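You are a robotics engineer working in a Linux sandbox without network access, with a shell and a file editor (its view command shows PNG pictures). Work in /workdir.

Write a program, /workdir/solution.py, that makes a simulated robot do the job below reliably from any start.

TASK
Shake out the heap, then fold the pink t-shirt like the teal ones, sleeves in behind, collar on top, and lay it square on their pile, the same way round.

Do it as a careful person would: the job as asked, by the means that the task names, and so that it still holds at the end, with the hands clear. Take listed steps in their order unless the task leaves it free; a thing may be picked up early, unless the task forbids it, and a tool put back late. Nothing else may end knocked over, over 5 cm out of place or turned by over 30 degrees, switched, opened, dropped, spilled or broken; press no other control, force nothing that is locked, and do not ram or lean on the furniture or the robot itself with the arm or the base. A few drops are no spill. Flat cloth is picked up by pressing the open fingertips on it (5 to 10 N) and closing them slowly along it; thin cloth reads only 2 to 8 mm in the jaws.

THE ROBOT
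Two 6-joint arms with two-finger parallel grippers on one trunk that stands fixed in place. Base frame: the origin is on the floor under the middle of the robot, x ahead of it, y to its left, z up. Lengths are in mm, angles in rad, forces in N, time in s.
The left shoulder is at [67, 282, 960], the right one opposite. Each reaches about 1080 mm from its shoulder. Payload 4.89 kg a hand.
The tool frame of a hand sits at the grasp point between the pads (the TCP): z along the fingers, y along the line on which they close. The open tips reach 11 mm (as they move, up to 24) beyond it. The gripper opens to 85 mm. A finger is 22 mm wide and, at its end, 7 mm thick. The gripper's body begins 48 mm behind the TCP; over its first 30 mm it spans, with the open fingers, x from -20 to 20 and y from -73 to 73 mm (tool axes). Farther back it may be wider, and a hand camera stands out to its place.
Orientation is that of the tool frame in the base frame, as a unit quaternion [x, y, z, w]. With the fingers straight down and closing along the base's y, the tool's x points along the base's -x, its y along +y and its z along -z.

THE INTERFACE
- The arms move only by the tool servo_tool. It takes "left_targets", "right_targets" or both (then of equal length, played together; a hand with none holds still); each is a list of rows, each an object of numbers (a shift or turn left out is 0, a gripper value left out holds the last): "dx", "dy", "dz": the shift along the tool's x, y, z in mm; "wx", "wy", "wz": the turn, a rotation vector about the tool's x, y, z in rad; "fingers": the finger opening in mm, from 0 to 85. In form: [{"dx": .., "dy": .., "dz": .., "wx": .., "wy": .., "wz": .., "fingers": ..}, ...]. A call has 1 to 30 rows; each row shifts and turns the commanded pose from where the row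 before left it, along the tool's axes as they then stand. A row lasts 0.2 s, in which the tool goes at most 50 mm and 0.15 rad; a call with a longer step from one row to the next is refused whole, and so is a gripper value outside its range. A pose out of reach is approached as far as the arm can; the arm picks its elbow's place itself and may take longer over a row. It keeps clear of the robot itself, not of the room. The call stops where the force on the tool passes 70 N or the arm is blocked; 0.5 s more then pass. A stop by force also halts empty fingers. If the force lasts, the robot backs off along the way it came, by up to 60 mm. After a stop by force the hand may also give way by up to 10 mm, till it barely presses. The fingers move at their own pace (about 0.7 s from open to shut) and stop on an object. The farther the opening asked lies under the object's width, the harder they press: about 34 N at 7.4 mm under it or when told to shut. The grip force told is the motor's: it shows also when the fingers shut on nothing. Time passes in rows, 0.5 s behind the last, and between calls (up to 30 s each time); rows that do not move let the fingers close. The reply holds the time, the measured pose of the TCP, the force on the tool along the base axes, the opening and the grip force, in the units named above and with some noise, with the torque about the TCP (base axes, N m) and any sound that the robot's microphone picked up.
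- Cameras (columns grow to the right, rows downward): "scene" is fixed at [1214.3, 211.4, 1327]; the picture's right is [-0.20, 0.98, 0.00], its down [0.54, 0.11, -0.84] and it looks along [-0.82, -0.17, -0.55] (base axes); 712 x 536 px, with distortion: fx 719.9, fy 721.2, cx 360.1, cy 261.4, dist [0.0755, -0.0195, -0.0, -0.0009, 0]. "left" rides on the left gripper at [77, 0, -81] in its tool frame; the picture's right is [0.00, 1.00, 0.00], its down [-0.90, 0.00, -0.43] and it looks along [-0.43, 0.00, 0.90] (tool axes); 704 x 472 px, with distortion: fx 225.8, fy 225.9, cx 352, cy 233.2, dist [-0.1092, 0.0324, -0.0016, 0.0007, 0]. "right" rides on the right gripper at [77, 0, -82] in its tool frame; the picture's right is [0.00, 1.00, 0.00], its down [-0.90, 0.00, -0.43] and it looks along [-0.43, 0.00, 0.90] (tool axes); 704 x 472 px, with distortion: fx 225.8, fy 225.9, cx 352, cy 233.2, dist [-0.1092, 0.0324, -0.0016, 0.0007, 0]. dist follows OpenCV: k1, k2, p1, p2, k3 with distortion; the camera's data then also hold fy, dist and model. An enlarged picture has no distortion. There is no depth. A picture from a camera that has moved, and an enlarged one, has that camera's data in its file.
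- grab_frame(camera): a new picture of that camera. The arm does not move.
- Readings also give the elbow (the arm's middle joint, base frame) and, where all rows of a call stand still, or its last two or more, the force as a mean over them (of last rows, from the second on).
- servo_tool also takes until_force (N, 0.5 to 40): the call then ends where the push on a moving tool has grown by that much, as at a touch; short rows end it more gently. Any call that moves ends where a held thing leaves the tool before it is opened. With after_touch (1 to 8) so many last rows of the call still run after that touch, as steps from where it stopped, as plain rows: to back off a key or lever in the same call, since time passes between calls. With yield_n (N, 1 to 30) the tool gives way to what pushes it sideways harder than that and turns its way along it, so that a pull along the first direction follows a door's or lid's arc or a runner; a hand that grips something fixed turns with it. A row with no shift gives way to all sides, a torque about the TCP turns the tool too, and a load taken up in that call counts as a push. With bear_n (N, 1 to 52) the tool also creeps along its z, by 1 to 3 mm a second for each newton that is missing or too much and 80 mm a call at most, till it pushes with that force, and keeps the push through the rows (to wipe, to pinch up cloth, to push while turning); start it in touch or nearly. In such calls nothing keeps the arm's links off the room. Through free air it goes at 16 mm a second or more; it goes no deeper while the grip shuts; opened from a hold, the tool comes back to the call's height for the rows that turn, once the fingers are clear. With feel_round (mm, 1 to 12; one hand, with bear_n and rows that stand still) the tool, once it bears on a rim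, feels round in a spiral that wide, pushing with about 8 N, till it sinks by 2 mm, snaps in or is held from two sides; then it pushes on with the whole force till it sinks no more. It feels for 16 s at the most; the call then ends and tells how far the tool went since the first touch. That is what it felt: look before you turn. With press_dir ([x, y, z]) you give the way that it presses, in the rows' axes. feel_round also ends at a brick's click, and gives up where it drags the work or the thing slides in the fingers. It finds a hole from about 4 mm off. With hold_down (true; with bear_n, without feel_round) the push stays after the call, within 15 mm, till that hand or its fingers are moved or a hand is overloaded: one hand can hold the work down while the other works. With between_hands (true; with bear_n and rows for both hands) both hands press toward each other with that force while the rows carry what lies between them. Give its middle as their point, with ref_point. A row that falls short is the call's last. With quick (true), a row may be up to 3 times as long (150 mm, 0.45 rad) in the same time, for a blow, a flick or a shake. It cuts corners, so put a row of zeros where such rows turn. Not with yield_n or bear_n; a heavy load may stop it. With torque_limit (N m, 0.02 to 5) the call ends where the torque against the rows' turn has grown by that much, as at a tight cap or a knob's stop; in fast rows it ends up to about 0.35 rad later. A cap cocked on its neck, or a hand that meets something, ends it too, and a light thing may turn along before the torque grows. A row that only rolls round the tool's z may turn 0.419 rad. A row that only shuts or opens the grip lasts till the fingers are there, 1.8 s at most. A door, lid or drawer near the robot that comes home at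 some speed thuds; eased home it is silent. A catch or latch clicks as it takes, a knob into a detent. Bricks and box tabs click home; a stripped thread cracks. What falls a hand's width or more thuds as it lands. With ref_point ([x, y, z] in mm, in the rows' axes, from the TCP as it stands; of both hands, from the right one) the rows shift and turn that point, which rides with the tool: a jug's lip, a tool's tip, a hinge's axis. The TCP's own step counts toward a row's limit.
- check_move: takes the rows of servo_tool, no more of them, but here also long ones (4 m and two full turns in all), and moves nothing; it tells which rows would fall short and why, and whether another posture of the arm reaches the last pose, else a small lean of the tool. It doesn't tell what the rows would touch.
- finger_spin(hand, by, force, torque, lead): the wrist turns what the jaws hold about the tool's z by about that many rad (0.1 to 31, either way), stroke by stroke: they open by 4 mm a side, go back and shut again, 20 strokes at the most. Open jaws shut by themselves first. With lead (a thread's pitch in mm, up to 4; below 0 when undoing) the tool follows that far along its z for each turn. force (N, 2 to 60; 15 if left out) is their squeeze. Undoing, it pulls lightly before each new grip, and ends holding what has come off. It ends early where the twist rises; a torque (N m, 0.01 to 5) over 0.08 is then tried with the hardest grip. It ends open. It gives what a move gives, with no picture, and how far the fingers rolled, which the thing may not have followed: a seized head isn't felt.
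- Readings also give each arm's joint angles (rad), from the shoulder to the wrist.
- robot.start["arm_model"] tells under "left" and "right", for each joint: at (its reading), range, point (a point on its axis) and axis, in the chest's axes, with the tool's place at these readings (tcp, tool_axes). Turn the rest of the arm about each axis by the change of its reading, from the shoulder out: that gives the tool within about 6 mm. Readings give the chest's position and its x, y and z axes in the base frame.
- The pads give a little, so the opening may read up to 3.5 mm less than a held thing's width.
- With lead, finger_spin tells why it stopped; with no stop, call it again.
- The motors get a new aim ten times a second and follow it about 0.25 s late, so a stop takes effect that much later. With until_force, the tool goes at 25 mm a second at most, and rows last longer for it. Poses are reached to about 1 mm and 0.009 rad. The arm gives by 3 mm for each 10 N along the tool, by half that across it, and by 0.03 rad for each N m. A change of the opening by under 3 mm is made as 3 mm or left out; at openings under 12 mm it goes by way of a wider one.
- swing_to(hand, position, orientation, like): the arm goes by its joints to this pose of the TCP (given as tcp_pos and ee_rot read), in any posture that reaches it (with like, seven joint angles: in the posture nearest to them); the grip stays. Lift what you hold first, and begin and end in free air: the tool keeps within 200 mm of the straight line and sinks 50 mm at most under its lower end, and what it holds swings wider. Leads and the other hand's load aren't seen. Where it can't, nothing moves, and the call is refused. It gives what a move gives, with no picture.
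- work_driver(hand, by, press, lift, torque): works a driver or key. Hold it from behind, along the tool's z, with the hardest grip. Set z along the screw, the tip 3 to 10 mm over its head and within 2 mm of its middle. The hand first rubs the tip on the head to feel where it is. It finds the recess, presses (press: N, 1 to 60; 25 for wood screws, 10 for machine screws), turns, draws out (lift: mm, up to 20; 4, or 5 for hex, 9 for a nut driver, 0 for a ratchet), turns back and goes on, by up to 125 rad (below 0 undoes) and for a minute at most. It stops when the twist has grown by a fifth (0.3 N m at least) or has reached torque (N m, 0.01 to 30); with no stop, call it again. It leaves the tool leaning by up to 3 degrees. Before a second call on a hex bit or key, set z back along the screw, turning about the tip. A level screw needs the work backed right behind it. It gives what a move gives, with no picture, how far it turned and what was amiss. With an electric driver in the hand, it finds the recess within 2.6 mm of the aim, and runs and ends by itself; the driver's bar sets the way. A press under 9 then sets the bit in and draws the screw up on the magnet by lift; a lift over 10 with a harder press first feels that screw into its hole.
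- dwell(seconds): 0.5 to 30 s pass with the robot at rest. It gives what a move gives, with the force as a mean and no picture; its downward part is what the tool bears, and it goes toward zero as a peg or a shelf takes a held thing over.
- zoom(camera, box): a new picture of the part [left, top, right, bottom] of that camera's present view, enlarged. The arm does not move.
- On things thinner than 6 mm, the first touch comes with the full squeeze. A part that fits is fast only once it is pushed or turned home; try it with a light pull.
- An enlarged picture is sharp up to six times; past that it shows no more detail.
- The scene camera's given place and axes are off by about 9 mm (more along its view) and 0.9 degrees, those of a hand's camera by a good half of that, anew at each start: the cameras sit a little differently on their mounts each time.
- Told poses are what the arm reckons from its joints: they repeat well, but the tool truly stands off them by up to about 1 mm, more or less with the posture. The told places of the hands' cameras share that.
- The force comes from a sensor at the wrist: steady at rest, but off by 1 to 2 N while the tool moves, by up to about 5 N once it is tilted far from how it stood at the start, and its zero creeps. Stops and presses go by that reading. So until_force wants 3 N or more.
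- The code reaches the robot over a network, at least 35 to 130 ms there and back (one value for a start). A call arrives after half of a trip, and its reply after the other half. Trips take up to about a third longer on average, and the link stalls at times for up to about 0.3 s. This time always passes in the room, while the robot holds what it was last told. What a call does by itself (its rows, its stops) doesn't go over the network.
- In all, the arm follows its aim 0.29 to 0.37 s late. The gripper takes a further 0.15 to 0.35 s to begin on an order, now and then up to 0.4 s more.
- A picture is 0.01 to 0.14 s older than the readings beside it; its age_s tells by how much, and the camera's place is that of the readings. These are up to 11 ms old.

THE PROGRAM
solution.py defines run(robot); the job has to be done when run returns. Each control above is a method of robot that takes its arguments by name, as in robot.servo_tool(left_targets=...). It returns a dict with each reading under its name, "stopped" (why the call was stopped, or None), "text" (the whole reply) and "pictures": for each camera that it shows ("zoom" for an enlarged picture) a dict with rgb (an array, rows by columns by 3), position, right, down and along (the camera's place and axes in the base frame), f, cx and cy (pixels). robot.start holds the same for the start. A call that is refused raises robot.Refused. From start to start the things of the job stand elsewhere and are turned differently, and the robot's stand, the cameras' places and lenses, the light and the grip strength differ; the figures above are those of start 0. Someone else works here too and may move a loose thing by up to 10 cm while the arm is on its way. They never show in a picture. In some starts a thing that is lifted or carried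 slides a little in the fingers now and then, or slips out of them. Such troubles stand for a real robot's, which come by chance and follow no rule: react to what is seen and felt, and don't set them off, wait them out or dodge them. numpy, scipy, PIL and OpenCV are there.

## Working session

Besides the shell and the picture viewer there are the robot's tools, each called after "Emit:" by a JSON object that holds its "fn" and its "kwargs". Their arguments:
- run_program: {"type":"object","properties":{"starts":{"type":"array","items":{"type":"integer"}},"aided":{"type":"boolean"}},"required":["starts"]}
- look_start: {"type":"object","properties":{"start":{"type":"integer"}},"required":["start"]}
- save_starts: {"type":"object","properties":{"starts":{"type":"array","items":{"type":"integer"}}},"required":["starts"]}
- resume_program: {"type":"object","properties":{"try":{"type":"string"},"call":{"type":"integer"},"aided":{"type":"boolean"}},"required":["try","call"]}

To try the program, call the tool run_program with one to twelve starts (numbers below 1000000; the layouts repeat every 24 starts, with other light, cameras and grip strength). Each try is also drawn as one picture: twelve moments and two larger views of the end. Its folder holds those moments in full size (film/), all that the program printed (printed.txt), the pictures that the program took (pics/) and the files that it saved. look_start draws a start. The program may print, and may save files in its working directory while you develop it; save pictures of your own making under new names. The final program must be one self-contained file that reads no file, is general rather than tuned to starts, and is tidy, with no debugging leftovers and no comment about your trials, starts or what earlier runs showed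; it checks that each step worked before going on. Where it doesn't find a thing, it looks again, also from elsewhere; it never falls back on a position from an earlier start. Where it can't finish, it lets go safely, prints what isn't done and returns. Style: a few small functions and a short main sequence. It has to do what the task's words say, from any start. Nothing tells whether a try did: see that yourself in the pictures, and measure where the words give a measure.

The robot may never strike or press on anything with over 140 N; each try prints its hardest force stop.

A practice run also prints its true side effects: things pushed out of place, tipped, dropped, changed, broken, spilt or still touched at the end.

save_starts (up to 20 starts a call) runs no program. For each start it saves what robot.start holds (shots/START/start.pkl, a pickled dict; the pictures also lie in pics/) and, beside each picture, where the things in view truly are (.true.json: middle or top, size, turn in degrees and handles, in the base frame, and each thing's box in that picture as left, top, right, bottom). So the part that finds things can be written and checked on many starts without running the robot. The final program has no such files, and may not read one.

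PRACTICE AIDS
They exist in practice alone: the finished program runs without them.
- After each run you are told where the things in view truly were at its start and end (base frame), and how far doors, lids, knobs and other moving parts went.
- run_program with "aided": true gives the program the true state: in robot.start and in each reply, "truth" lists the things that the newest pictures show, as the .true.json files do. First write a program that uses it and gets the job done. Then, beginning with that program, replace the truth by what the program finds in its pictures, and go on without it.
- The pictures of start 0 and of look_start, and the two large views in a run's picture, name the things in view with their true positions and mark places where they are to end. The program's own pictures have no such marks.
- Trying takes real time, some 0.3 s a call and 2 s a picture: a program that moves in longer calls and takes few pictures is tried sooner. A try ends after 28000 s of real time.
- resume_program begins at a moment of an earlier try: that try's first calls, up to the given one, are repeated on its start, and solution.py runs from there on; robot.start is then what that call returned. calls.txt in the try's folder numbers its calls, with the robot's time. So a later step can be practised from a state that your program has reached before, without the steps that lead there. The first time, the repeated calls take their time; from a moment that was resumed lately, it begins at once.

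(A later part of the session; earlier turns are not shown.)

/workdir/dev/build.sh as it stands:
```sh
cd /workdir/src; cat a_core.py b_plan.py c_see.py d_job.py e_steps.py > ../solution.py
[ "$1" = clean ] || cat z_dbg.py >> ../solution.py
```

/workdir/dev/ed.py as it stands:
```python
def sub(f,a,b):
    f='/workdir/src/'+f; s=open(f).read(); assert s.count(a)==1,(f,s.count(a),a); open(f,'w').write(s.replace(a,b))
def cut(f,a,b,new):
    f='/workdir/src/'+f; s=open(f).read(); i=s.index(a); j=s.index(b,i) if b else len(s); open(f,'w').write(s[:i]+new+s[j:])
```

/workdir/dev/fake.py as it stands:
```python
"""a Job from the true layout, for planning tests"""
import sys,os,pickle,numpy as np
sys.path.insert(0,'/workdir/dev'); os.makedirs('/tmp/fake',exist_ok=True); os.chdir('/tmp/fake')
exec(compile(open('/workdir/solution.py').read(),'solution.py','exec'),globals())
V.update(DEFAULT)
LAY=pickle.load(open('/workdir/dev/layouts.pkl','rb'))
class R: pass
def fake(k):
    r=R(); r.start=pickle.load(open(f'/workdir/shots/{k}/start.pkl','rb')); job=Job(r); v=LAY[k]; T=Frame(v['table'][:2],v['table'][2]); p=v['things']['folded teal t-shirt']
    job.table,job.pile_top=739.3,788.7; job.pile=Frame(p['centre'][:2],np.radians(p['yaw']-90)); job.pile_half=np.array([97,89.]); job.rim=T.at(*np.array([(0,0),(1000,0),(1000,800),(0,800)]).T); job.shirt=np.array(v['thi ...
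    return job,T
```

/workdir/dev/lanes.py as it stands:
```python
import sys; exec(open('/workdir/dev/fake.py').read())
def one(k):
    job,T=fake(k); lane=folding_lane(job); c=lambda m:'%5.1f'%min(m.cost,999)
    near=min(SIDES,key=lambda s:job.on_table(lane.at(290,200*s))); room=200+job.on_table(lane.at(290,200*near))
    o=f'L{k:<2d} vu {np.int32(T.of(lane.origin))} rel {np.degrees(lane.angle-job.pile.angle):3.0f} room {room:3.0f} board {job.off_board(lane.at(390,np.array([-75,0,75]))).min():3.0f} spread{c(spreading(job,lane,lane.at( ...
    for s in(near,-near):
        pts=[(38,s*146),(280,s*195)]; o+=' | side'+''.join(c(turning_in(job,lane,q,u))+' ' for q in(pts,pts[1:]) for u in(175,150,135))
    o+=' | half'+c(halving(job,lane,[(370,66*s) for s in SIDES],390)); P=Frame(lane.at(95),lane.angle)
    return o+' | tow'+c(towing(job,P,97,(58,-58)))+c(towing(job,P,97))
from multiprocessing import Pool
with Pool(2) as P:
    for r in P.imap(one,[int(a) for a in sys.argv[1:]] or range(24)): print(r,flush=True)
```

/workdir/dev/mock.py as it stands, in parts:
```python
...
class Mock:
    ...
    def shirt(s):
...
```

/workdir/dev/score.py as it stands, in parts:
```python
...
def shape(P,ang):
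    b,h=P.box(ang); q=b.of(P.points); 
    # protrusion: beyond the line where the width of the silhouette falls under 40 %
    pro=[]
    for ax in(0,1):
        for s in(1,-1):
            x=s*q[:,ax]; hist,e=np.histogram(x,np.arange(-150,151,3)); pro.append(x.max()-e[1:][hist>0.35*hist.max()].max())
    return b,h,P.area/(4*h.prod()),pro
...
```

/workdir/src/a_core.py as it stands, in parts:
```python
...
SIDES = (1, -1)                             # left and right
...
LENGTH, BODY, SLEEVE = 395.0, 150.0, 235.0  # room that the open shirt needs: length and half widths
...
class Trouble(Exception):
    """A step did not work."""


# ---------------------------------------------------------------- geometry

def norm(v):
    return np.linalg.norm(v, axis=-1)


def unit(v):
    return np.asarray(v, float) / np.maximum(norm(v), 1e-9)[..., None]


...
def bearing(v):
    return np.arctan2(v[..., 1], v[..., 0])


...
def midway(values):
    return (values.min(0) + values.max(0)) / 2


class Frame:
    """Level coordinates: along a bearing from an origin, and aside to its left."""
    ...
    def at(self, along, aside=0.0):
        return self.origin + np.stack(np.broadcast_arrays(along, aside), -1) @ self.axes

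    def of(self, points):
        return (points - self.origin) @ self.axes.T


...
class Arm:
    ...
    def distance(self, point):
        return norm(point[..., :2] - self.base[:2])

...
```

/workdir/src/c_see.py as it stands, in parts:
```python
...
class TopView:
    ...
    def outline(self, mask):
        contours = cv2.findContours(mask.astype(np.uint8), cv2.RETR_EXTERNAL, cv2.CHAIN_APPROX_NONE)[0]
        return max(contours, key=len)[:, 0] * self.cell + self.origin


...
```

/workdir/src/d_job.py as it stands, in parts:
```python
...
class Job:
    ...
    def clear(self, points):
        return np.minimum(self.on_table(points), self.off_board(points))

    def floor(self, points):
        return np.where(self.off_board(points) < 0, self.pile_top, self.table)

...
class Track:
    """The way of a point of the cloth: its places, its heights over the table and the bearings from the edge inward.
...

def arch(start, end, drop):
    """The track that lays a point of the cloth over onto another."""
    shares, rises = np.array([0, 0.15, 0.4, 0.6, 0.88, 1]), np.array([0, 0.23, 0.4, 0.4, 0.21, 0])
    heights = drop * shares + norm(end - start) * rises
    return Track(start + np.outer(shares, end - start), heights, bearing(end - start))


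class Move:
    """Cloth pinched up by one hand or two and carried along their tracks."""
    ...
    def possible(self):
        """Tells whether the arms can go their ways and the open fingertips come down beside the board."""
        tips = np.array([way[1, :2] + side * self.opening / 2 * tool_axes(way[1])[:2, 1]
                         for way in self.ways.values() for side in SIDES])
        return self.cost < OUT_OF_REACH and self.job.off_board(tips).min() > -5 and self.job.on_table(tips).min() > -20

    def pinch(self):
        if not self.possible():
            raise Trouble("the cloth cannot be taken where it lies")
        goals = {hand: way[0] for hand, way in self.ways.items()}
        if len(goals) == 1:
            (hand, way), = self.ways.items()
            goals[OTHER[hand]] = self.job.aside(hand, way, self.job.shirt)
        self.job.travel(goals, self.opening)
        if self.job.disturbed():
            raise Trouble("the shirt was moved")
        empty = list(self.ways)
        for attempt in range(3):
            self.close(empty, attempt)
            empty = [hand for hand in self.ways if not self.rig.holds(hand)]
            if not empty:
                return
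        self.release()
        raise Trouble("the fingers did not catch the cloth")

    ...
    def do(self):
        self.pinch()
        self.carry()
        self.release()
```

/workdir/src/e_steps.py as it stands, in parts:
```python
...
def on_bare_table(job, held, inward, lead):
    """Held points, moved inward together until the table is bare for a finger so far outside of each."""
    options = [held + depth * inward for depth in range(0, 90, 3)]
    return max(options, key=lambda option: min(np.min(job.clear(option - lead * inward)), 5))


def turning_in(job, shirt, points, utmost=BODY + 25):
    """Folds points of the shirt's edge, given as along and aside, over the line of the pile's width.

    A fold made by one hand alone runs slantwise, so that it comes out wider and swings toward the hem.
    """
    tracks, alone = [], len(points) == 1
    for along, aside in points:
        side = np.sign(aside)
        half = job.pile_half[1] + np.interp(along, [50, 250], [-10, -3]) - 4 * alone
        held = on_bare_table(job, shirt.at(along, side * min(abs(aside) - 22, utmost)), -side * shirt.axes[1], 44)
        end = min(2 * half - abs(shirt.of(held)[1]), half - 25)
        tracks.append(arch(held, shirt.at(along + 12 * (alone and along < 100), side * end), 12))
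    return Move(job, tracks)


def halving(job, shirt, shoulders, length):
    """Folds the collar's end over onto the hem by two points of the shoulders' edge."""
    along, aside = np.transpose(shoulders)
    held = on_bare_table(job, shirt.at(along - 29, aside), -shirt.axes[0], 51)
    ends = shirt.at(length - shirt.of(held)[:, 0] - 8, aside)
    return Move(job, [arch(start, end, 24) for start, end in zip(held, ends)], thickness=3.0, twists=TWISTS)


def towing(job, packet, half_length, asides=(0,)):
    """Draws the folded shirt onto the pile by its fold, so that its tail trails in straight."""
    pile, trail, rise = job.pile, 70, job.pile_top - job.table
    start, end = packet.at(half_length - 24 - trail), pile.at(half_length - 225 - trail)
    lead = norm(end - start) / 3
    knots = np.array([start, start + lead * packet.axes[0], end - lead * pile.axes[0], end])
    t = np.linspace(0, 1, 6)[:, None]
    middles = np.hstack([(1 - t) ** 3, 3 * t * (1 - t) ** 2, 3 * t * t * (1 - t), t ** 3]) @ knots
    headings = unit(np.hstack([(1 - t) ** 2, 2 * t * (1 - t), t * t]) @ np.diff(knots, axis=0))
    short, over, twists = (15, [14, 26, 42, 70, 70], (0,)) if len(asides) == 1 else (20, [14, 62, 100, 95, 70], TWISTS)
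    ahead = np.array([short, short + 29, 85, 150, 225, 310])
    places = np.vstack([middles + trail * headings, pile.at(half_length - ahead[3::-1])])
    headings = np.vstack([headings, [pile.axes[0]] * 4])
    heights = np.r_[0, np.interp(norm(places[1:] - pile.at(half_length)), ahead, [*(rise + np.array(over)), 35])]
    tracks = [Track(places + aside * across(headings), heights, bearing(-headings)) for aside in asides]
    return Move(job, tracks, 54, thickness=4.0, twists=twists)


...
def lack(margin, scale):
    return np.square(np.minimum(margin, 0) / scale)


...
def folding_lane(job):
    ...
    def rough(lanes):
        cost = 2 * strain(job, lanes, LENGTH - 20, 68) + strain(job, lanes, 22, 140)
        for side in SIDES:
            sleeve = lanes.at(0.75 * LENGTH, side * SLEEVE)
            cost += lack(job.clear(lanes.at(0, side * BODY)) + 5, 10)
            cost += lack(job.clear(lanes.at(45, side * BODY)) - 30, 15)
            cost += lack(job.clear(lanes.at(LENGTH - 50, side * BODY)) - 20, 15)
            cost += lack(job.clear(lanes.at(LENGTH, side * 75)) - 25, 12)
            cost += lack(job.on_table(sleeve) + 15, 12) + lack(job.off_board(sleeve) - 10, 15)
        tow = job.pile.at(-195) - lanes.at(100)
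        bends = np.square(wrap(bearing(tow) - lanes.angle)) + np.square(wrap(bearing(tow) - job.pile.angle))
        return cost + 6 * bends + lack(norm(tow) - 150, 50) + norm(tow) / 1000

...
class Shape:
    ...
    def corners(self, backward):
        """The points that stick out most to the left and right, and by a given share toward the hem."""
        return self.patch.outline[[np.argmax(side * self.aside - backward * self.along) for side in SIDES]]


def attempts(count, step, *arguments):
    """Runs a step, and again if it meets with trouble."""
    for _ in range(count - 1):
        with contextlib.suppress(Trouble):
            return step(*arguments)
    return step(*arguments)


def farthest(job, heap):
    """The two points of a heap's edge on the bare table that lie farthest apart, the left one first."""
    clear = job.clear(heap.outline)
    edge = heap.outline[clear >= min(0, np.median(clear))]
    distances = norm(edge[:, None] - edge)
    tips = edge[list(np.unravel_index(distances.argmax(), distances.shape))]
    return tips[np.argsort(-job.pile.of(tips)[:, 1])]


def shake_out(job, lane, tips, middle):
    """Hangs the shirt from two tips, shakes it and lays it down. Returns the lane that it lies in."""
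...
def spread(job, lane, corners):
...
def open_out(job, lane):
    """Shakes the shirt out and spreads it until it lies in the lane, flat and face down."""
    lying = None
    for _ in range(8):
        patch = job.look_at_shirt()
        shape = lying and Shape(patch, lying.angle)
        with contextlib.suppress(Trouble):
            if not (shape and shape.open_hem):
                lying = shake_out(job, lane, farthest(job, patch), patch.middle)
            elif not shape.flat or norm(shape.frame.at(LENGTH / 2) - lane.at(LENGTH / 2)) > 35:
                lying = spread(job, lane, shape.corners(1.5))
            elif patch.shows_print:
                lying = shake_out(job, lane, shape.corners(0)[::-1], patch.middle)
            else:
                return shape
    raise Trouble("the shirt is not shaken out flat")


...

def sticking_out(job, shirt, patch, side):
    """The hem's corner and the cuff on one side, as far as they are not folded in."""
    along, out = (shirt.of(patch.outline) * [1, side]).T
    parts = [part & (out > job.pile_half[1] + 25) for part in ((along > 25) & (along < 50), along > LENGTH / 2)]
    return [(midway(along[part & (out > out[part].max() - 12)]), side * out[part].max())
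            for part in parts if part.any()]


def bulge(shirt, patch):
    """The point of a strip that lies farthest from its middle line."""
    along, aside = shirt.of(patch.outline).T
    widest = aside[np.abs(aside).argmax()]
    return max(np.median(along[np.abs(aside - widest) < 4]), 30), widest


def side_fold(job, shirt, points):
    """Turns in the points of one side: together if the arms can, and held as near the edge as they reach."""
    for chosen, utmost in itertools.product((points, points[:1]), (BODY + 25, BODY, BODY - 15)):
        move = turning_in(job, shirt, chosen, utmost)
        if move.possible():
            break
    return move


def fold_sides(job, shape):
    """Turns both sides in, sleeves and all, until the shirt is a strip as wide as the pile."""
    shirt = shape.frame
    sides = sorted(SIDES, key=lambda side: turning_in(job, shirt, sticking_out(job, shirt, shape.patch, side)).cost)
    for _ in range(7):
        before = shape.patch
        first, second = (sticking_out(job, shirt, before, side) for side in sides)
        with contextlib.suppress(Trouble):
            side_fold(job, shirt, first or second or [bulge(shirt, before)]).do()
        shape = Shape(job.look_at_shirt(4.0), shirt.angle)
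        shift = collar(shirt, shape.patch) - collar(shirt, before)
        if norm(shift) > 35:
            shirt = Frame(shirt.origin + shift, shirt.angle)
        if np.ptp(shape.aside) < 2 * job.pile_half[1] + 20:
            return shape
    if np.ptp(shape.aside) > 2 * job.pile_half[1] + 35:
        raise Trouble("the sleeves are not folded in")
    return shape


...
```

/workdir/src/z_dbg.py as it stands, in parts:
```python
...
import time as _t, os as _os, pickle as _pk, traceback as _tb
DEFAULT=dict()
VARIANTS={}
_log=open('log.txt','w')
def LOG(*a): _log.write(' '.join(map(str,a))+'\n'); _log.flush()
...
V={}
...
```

View /tmp/m.png

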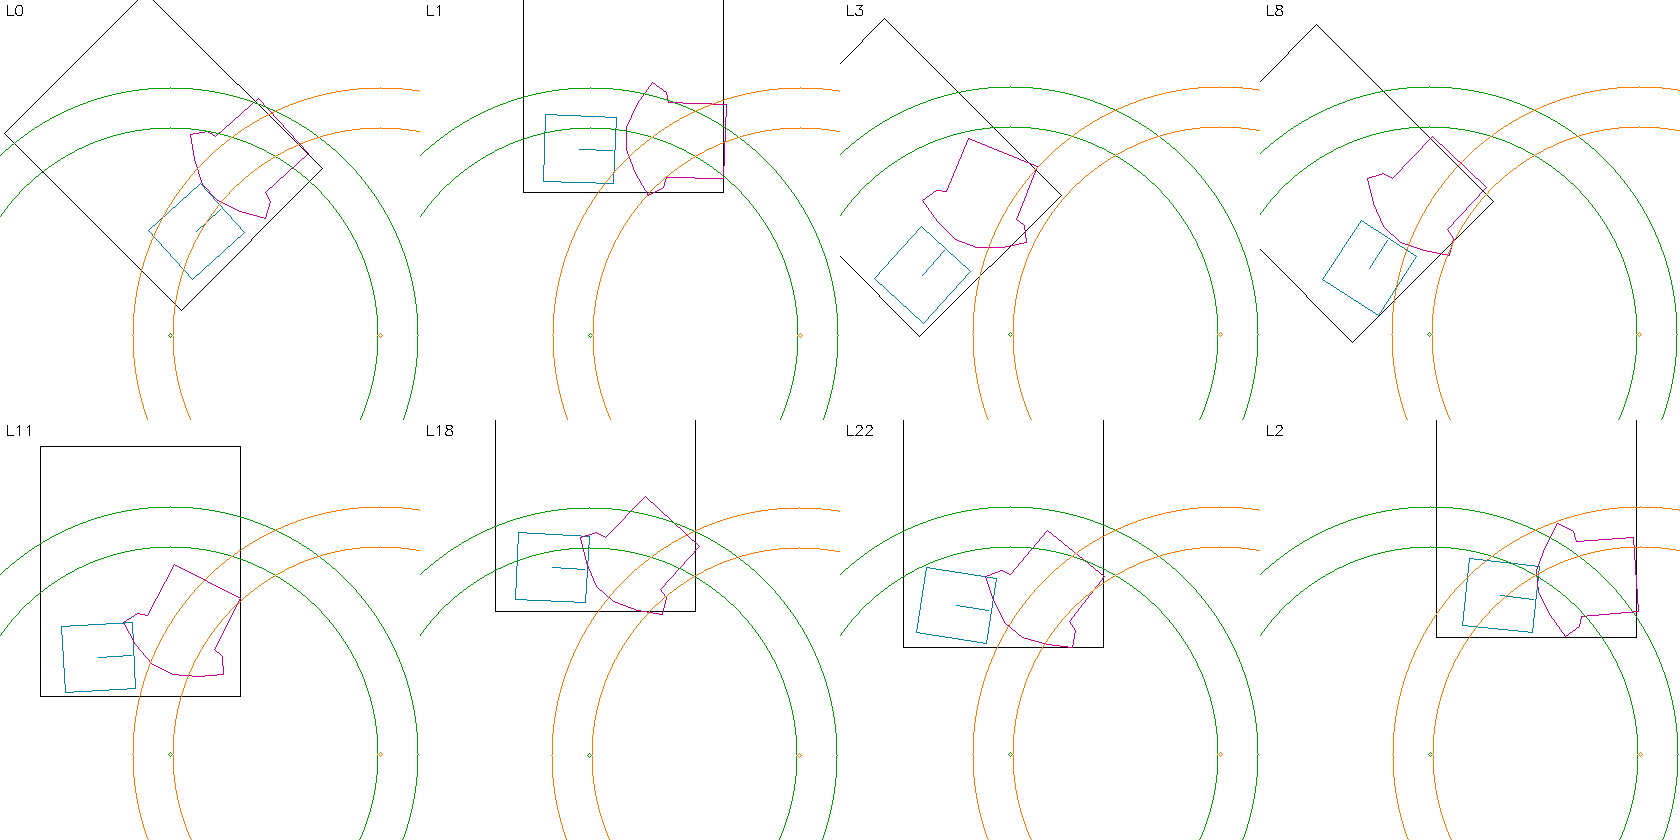

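```bash
cd /workdir; python3 dev/score.py 011 012 014 | sed 's/ print [ 0-9]*//g'; python3 dev/overlay.py 015 2 3 10 11 4 8 -t strip,half -l -c 4 -r 0.9 -H 205
```

```text
864 L0  | half 208x212 fill 0.82 out 14| placed 190x194 fill 0.91 out  8turn  4.0 edges collar   1 fold  -4 far   4 near  10 
865 L1  | half 181x242 fill 0.87 out  7| placed 193x164 fill 0.80 out 15turn 53.5 edges collar  -2 fold  -5 far  10 near  -2 
866 L2  | half 222x193 fill 0.89 out  6| placed 207x163 fill 0.82 out 11turn 76.0 edges collar   5 fold -21 far  15 near  14 
867 L3  
871 L7  | half 196x232 fill 0.88 out  8| placed 194x207 fill 0.85 out  7turn 82.0 edges collar  13 fold  -2 far  24 near  -4 
872 L8  | half 187x219 fill 0.90 out  6| placed 187x213 fill 0.87 out 12turn  0.5 edges collar   7 fold -19 far  17 near  15 
875 L11 | half 190x218 fill 0.94 out  5| placed 189x192 fill 0.86 out 11turn 87.0 edges collar  -3 fold  -3 far  11 near  -1 
879 L15 | half 197x209 fill 0.92 out  6| placed 192x207 fill 0.93 out  4turn  0.5 edges collar  -0 fold  -6 far  16 near  11 
881 L17 | half 193x227 fill 0.90 out  9| placed 193x182 fill 0.83 out  6turn 93.0 edges collar -15 fold  -1 far  12 near   1 
882 L18 | half 197x262 fill 0.84 out 20| placed 199x241 fill 0.85 out 10turn -2.0 edges collar  13 fold -10 far  31 near  29 
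885 L21 | half 189x193 fill 0.93 out  1| placed 185x192 fill 0.97 out  0turn -6.0 edges collar   4 fold -11 far   4 near  16 
886 L22 | half 194x246 fill 0.87 out 12| placed 188x217 fill 0.77 out 15turn 72.5 edges collar  22 fold  12 far   9 near   5 
889 L1  | half 207x293 fill 0.71 out 29| placed 195x243 fill 0.78 out 16turn  6.2 edges collar   2 fold  -1 far  24 near  41 two=1 high1=1 high2=1
890 L2  | half 211x188 fill 0.86 out 22| placed 186x189 fill 0.93 out  4turn  5.3 edges collar -17 fold  10 far  11 near  -0 two=1 high1=1 high2=1
891 L3  | half 187x228 fill 0.84 out 15| placed 190x206 fill 0.84 out 22turn -8.2 edges collar  -0 fold  -2 far   8 near  27 two=1 high1=1 high2=1
893 L5  | half 192x199 fill 0.91 out  6| placed 193x190 fill 0.89 out  8turn -1.6 edges collar  -1 fold  -3 far   1 near  10 two=1 high1=0 high2=1
895 L7  | half 217x185 fill 0.85 out 16| placed 223x191 fill 0.86 out  9turn  4.8 edges collar  11 fold  17 far   4 near  12 two=1 high1=1 high2=1
896 L8  | half 195x233 fill 0.79 out 29| placed 199x227 fill 0.81 out 26turn -3.5 edges collar   2 fold   4 far  20 near  26 two=1 high1=0 high2=1
897 L9  | half 184x187 fill 0.90 out  8| placed 191x191 fill 0.88 out  9turn  5.3 edges collar  -0 fold  -3 far  -2 near  11 two=1 high1=1 high2=1
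899 L11 | half 187x213 fill 0.89 out  7| placed 197x200 fill 0.86 out 10turn -5.0 edges collar  16 fold -11 far   2 near  22 two=1 high1=1 high2=1
901 L13 | half 188x237 fill 0.87 out  8| placed 199x190 fill 0.80 out 20turn -2.2 edges collar   7 fold  -5 far   0 near   9 two=1 high1=2 high2=1
904 L16 | half 225x199 fill 0.90 out  5| placed 196x204 fill 0.93 out  5turn  2.6 edges collar -10 fold   9 far  11 near  15 two=1 high1=1 high2=2
906 L18 | half 192x242 fill 0.84 out 22| placed 200x221 fill 0.88 out 11turn -3.0 edges collar  13 fold -10 far  18 near  26 two=1 high1=1 high2=1
910 L22 | half 199x249 fill 0.84 out 10| placed 193x209 fill 0.87 out  8turn -15.0 edges collar   9 fold   6 far  17 near  24 two=1 high1=1 high2=1
936 L0  | half 187x195 fill 0.88 out 11| placed 187x184 fill 0.91 out  6turn -6.6 edges collar  40 fold -47 far  -6 near  23 
937 L1  | half 191x185 fill 0.94 out  5| placed 195x177 fill 0.93 out  5turn  3.4 edges collar   1 fold   3 far  -4 near  -0 
939 L3  | half 166x196 fill 0.90 out  2| placed 173x131 fill 0.79 out  6turn -5.1 edges collar  -5 fold -20 far   2 near -48 high1=2
940 L4  | half 187x184 fill 0.93 out  5| placed 195x187 fill 0.90 out  4turn  8.3 edges collar  12 fold  -4 far   9 near  -1 high1=2
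942 L6  | half 196x185 fill 0.91 out  6| placed 192x189 fill 0.88 out  8turn -1.4 edges collar   8 fold -14 far   7 near   3 high2=0
944 L8  | half 196x189 fill 0.85 out 14| placed 190x192 fill 0.85 out 11turn  3.3 edges collar  -4 fold   0 far   4 near   4 
946 L10 | half 239x182 fill 0.79 out 47| placed 189x185 fill 0.93 out  2turn -2.9 edges collar   5 fold -11 far  -3 near   8 
947 L11 | half 376x182 fill 0.67 out 58high1=2
948 L12 | half 225x198 fill 0.79 out 31| placed 191x186 fill 0.92 out  6turn  0.1 edges collar   6 fold -13 far   3 near   3 high2=0
950 L14 | half 197x188 fill 0.91 out  2| placed 189x176 fill 0.93 out  4turn  3.0 edges collar   2 fold  -9 far  -7 near   5 
954 L18 
959 L23 | half 205x182 fill 0.91 out 12| placed 191x180 fill 0.94 out  6turn -1.7 edges collar  52 fold -60 far   8 near  -4 
```

View /tmp/m.png

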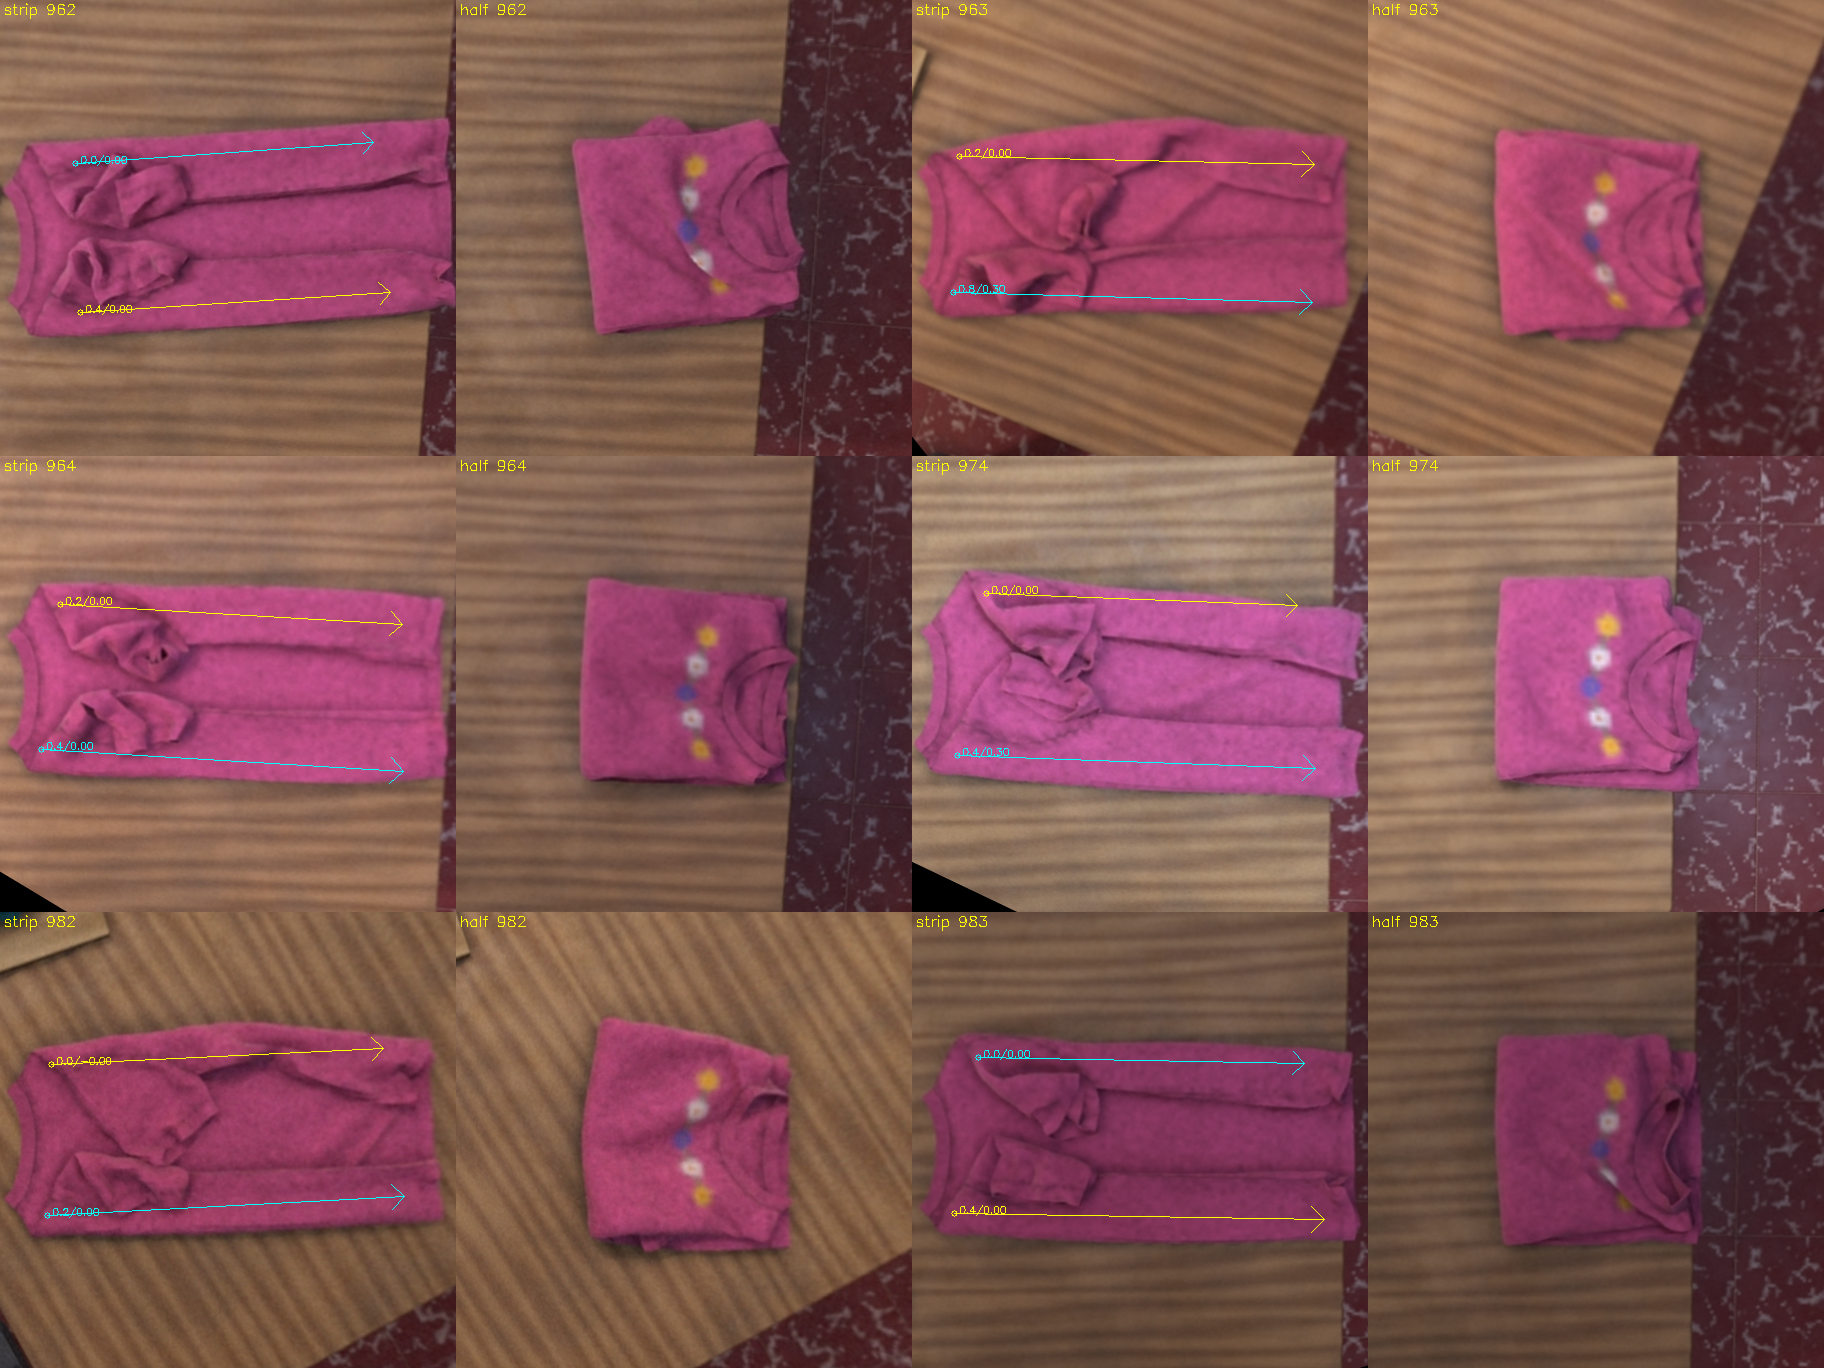

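```bash
cd /workdir; cp -r src src_015; cat > /tmp/e4.py <<'EOF'
exec(open('dev/ed.py').read())
sub('d_job.py','''    def floor(self, points):''','''    def reach(self, points):
        """How far points lie from the nearer arm's base."""
        return np.min([arm.distance(points) for arm in self.rig.arm.values()], axis=0)

    def floor(self, points):''')
sub('d_job.py','def arch(start, end, drop):','def arch(start, end, drop, high=1.0):')
sub('d_job.py','norm(end - start) * rises','norm(end - start) * rises * high')
sub('e_steps.py','[-10, -3]','[-10, -6]')
sub('e_steps.py','''    ends = shirt.at(length - shirt.of(held)[:, 0] - 8, aside)
    return Move(job, [arch(start, end, 24) for''','''    ends = shirt.at(length - shirt.of(held)[:, 0] - 8, aside + V["apart"] * np.array(SIDES))
    return Move(job, [arch(start, end, 24, V["arch"]) for''')
sub('e_steps.py','else (20, [14, 62','else (14, [14, 62')
sub('e_steps.py','''def halving(''','''def drawing(job, patch, shift):
    """Draws the shirt a little way over the table by its leading edge, with both hands if they can."""
    frame = Frame(patch.middle, bearing(shift))
    along, aside = frame.of(patch.outline).T
    for shares in ([0.2, 0.8], [0.5]):
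        places = aside.min() + np.array(shares) * np.ptp(aside)
        edge = frame.at([along[np.abs(aside - place) < 6].max() - 22 for place in places], places)
        move = Move(job, [Track(held + np.outer([0, 0.3, 1], shift), np.array([0, 14, 12]), frame.angle + np.pi)
                          for held in on_bare_table(job, edge, -frame.axes[0], 44)])
        if move.possible():
            break
    return move


def halving(''')
sub('e_steps.py','''            cost += lack(job.clear(lanes.at(0, side * BODY)) + 5, 10)
''','''            cost += lack(940 - job.reach(lanes.at(0.75 * LENGTH, side * BODY)), 15)
            cost += lack(job.clear(lanes.at(0, side * BODY)) + 5, 10)
''')
cut('e_steps.py','def farthest','    distances = norm(edge','''def farthest(job, heap):
    """The two points of a heap's edge that lie farthest apart, in reach and on the bare table; the left one first."""
    margins = np.minimum(job.clear(heap.outline), 960 - job.reach(heap.outline))
    edge = heap.outline[margins >= min(0, np.median(margins))]
''')
cut('e_steps.py','def sticking_out','def bulge','''def sticking_out(job, shirt, patch, side):
    """The hem's corner, the waist and the cuff on one side, as far as they are not folded in."""
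    along, out = (shirt.of(patch.outline) * [1, side]).T
    parts = [(along > low) & (along < high) & (out > job.pile_half[1] + 25)
             for low, high in ((25, 50), V["waist"], (200, np.inf))]
    return [(midway(along[part & (out > out[part].max() - 12)]), side * out[part].max())
            for part in parts if part.any()]


''')
cut('e_steps.py','def side_fold','def fold_sides','''def side_fold(job, shirt, patch, points):
    """The next move for the points of one side: the outer two at once, or the first alone, or the shirt drawn nearer."""
    first = points[1:2] if V["middle_first"] and len(points) == 3 else points[:1]
    for chosen, utmost in itertools.product((points[:1] + points[1:][-1:], first), (BODY + 25, BODY, BODY - 15)):
        move = turning_in(job, shirt, chosen, utmost)
        if move.possible():
            return move
    return drawing(job, patch, -60 * np.sign(points[0][1]) * shirt.axes[1])


''')
sub('e_steps.py','''    sides = sorted(SIDES, key=lambda side: turning_in(job, shirt, sticking_out(job, shirt, shape.patch, side)).cost)
    for _ in range(7):''','''    sides = sorted(SIDES, key=lambda side: sum(arm.distance(shirt.at(LENGTH / 2, side * BODY))
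                                               for arm in job.rig.arm.values()))
    for _ in range(9):''')
sub('e_steps.py','side_fold(job, shirt, first or','side_fold(job, shirt, before, first or')
sub('a_core.py','''    """A step did not work."""
''','''    """A step did not work."""


class OutOfReach(Trouble):
    """The cloth cannot be taken where it lies."""
''')
sub('d_job.py','raise Trouble("the cloth cannot be taken where it lies")','raise OutOfReach("the cloth cannot be taken where it lies")')
cut('e_steps.py','        with contextlib.suppress(Trouble):\n            if not (shape and','    raise Trouble("the shirt is not shaken','''        away = patch.middle - lane.at(LENGTH / 2)
        with contextlib.suppress(Trouble):
            try:
                if not (shape and shape.open_hem):
                    lying = shake_out(job, lane, farthest(job, patch), patch.middle)
                elif not shape.flat or norm(away) > 40:
                    lying = spread(job, lane, shape.corners(1.5))
                elif patch.shows_print:
                    lying = shake_out(job, lane, shape.corners(0)[::-1], patch.middle)
                else:
                    return shape
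            except OutOfReach:
                drawing(job, patch, -80 * unit(away + 60 * unit(patch.middle))).do()
''')
cut('z_dbg.py','DEFAULT=dict','_log=open','''DEFAULT=dict(apart=6,arch=1.0,waist=(165,195),middle_first=0)
M=dict(middle_first=1,waist=(140,170)); A=dict(arch=0.7)
VARIANTS={k:dict(DEFAULT,**v) for k,v in {1011:M|A,1019:M,1026:M|A,1030:M,986:A,992:A,1007:A,1006:A}.items()}
''')
EOF
python3 /tmp/e4.py; sh dev/build.sh; export OMP_NUM_THREADS=1; python3 dev/lanes.py 1 2 5 13 14 18; python3 dev/mock.py 1 18; grep -h "measure\|STEP\|LOOK flat" runs/015_*/log.txt | grep -A1 "LOOK flat" | head -40
```

```text
L1  vu [193   4] rel   0 room 203 board  39 spread  9.5 | side  0.0   0.0   0.0   0.0   0.0   0.0  | side206.9   4.2   3.5 205.3   2.7   2.0  | half  3.2 | tow588.4  0.0
L2  vu [250   0] rel  10 room 231 board   5 spread  3.7 | side  0.0   0.0   0.0   0.0   0.0   0.0  | side  4.0   2.4   2.1   1.7   1.2   1.0  | half  2.1 | tow  4.0  0.2
L5  vu [234   5] rel   0 room 220 board  59 spread  3.2 | side  0.0   0.0   0.0   0.0   0.0   0.0  | side  2.3   1.6   1.3   1.2   0.5   0.2  | half  1.1 | tow434.6  0.0
L13 vu [169  11] rel   0 room 212 board  59 spread  3.3 | side  0.0   0.0   0.0   0.0   0.0   0.0  | side  1.3   1.1   0.6   1.4   1.2   0.7  | half  1.1 | tow443.6  0.0
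L14 vu [238 -12] rel   0 room 233 board   9 spread  4.0 | side  0.0   0.0   0.0   0.0   0.0   0.0  | side  2.2   2.0   1.5   1.2   1.1   0.5  | half  1.7 | tow209.4  0.0
L18 vu [359  90] rel  50 room 211 board  21 spread  3.7 | side  2.4   2.3   2.3   0.0   0.0   0.0  | side999.0 999.0 999.0   0.3   0.3   0.3  | half  1.7 | tow974.7  0.0
1 1 sim 123 cpu 26 gap 23 room 15 lane vu[192   4] -2 first [300 210] 88 1.8rl 6.4rl 0.0rl 3.9rl 3.5rl 0.0l 
18 18 sim 125 cpu 27 gap 24 room 15 lane vu[359  90] 47 first [322 142] 77 2.8rl 2.6rl 2.4rl 2.4l 1.7rl 0.0l 
LOOK flat 56 at 772 98 739 0.740 area 113357 print 0 left
measure [901 -28] 133.4 L 391 W 292 all 382 open flat
--
LOOK flat 52 at 863 90 738 -0.032 area 112212 print 0 left
measure [859 -92] 87.2 L 373 W 293 all 436 open flat
--
LOOK flat 124 at 834 107 738 -0.032 area 115146 print 0 left
measure [872 -56] 102.7 L 371 W 385 all 387  
--
LOOK flat 56 at 760 -212 739 0.073 area 121056 print 0 right
measure [ 793 -413] 97.2 L 401 W 307 all 380 open flat
--
LOOK flat 53 at 604 560 739 1.184 area 116988 print 0 left
measure [769 475] 160.4 L 388 W 290 all 419 open flat
--
LOOK flat 59 at 713 57 743 0.063 area 112414 print 0 right
measure [ 719 -136] 92.1 L 390 W 294 all 357 open flat
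--
LOOK flat 56 at 755 95 739 0.049 area 115809 print 0 left
measure [787 -95] 98.8 L 393 W 296 all 375 open flat
--
LOOK flat 54 at 647 460 739 0.988 area 118185 print 0 left
measure [791 352] 143.6 L 398 W 298 all 387 open flat
--
LOOK flat 56 at 623 360 739 1.261 area 114626 print 0 left
measure [792 287] 160.7 L 389 W 295 all 377 open flat
--
LOOK flat 56 at 751 75 739 0.013 area 117985 print 0 left
measure [ 746 -111] 87.7 L 385 W 303 all 412 open flat
--
LOOK flat 52 at 857 215 738 0.817 area 120505 print 0 left
measure [986  85] 135.3 L 389 W 298 all 439 open flat
--
LOOK flat 56 at 765 289 739 1.052 area 115427 print 0 left
measure [913 189] 153.3 L 391 W 290 all 404 open flat
--
LOOK flat 56 at 665 -208 739 0.017 area 113793 print 0 right
measure [ 667 -397] 89.5 L 384 W 293 all 379 open flat
```

```bash
cd /workdir; sed -i 's/job.reach(lanes.at(0.75 \* LENGTH, side \* BODY))/job.reach(lanes.at(0.6 * LENGTH, side * BODY))/' src/e_steps.py; sh dev/build.sh; export OMP_NUM_THREADS=1; python3 dev/lanes.py 1 18
```

```text
L1  vu [193  14] rel   0 room 204 board  29 spread  9.4 | side  0.0   0.0   0.0   0.0   0.0   0.0  | side106.8   4.2   3.5 105.2   2.6   1.9  | half  3.4 | tow588.4  0.0
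L18 vu [359  90] rel  50 room 211 board  21 spread  3.7 | side  2.4   2.3   2.3   0.0   0.0   0.0  | side999.0 999.0 999.0   0.3   0.3   0.3  | half  1.7 | tow974.7  0.0
```

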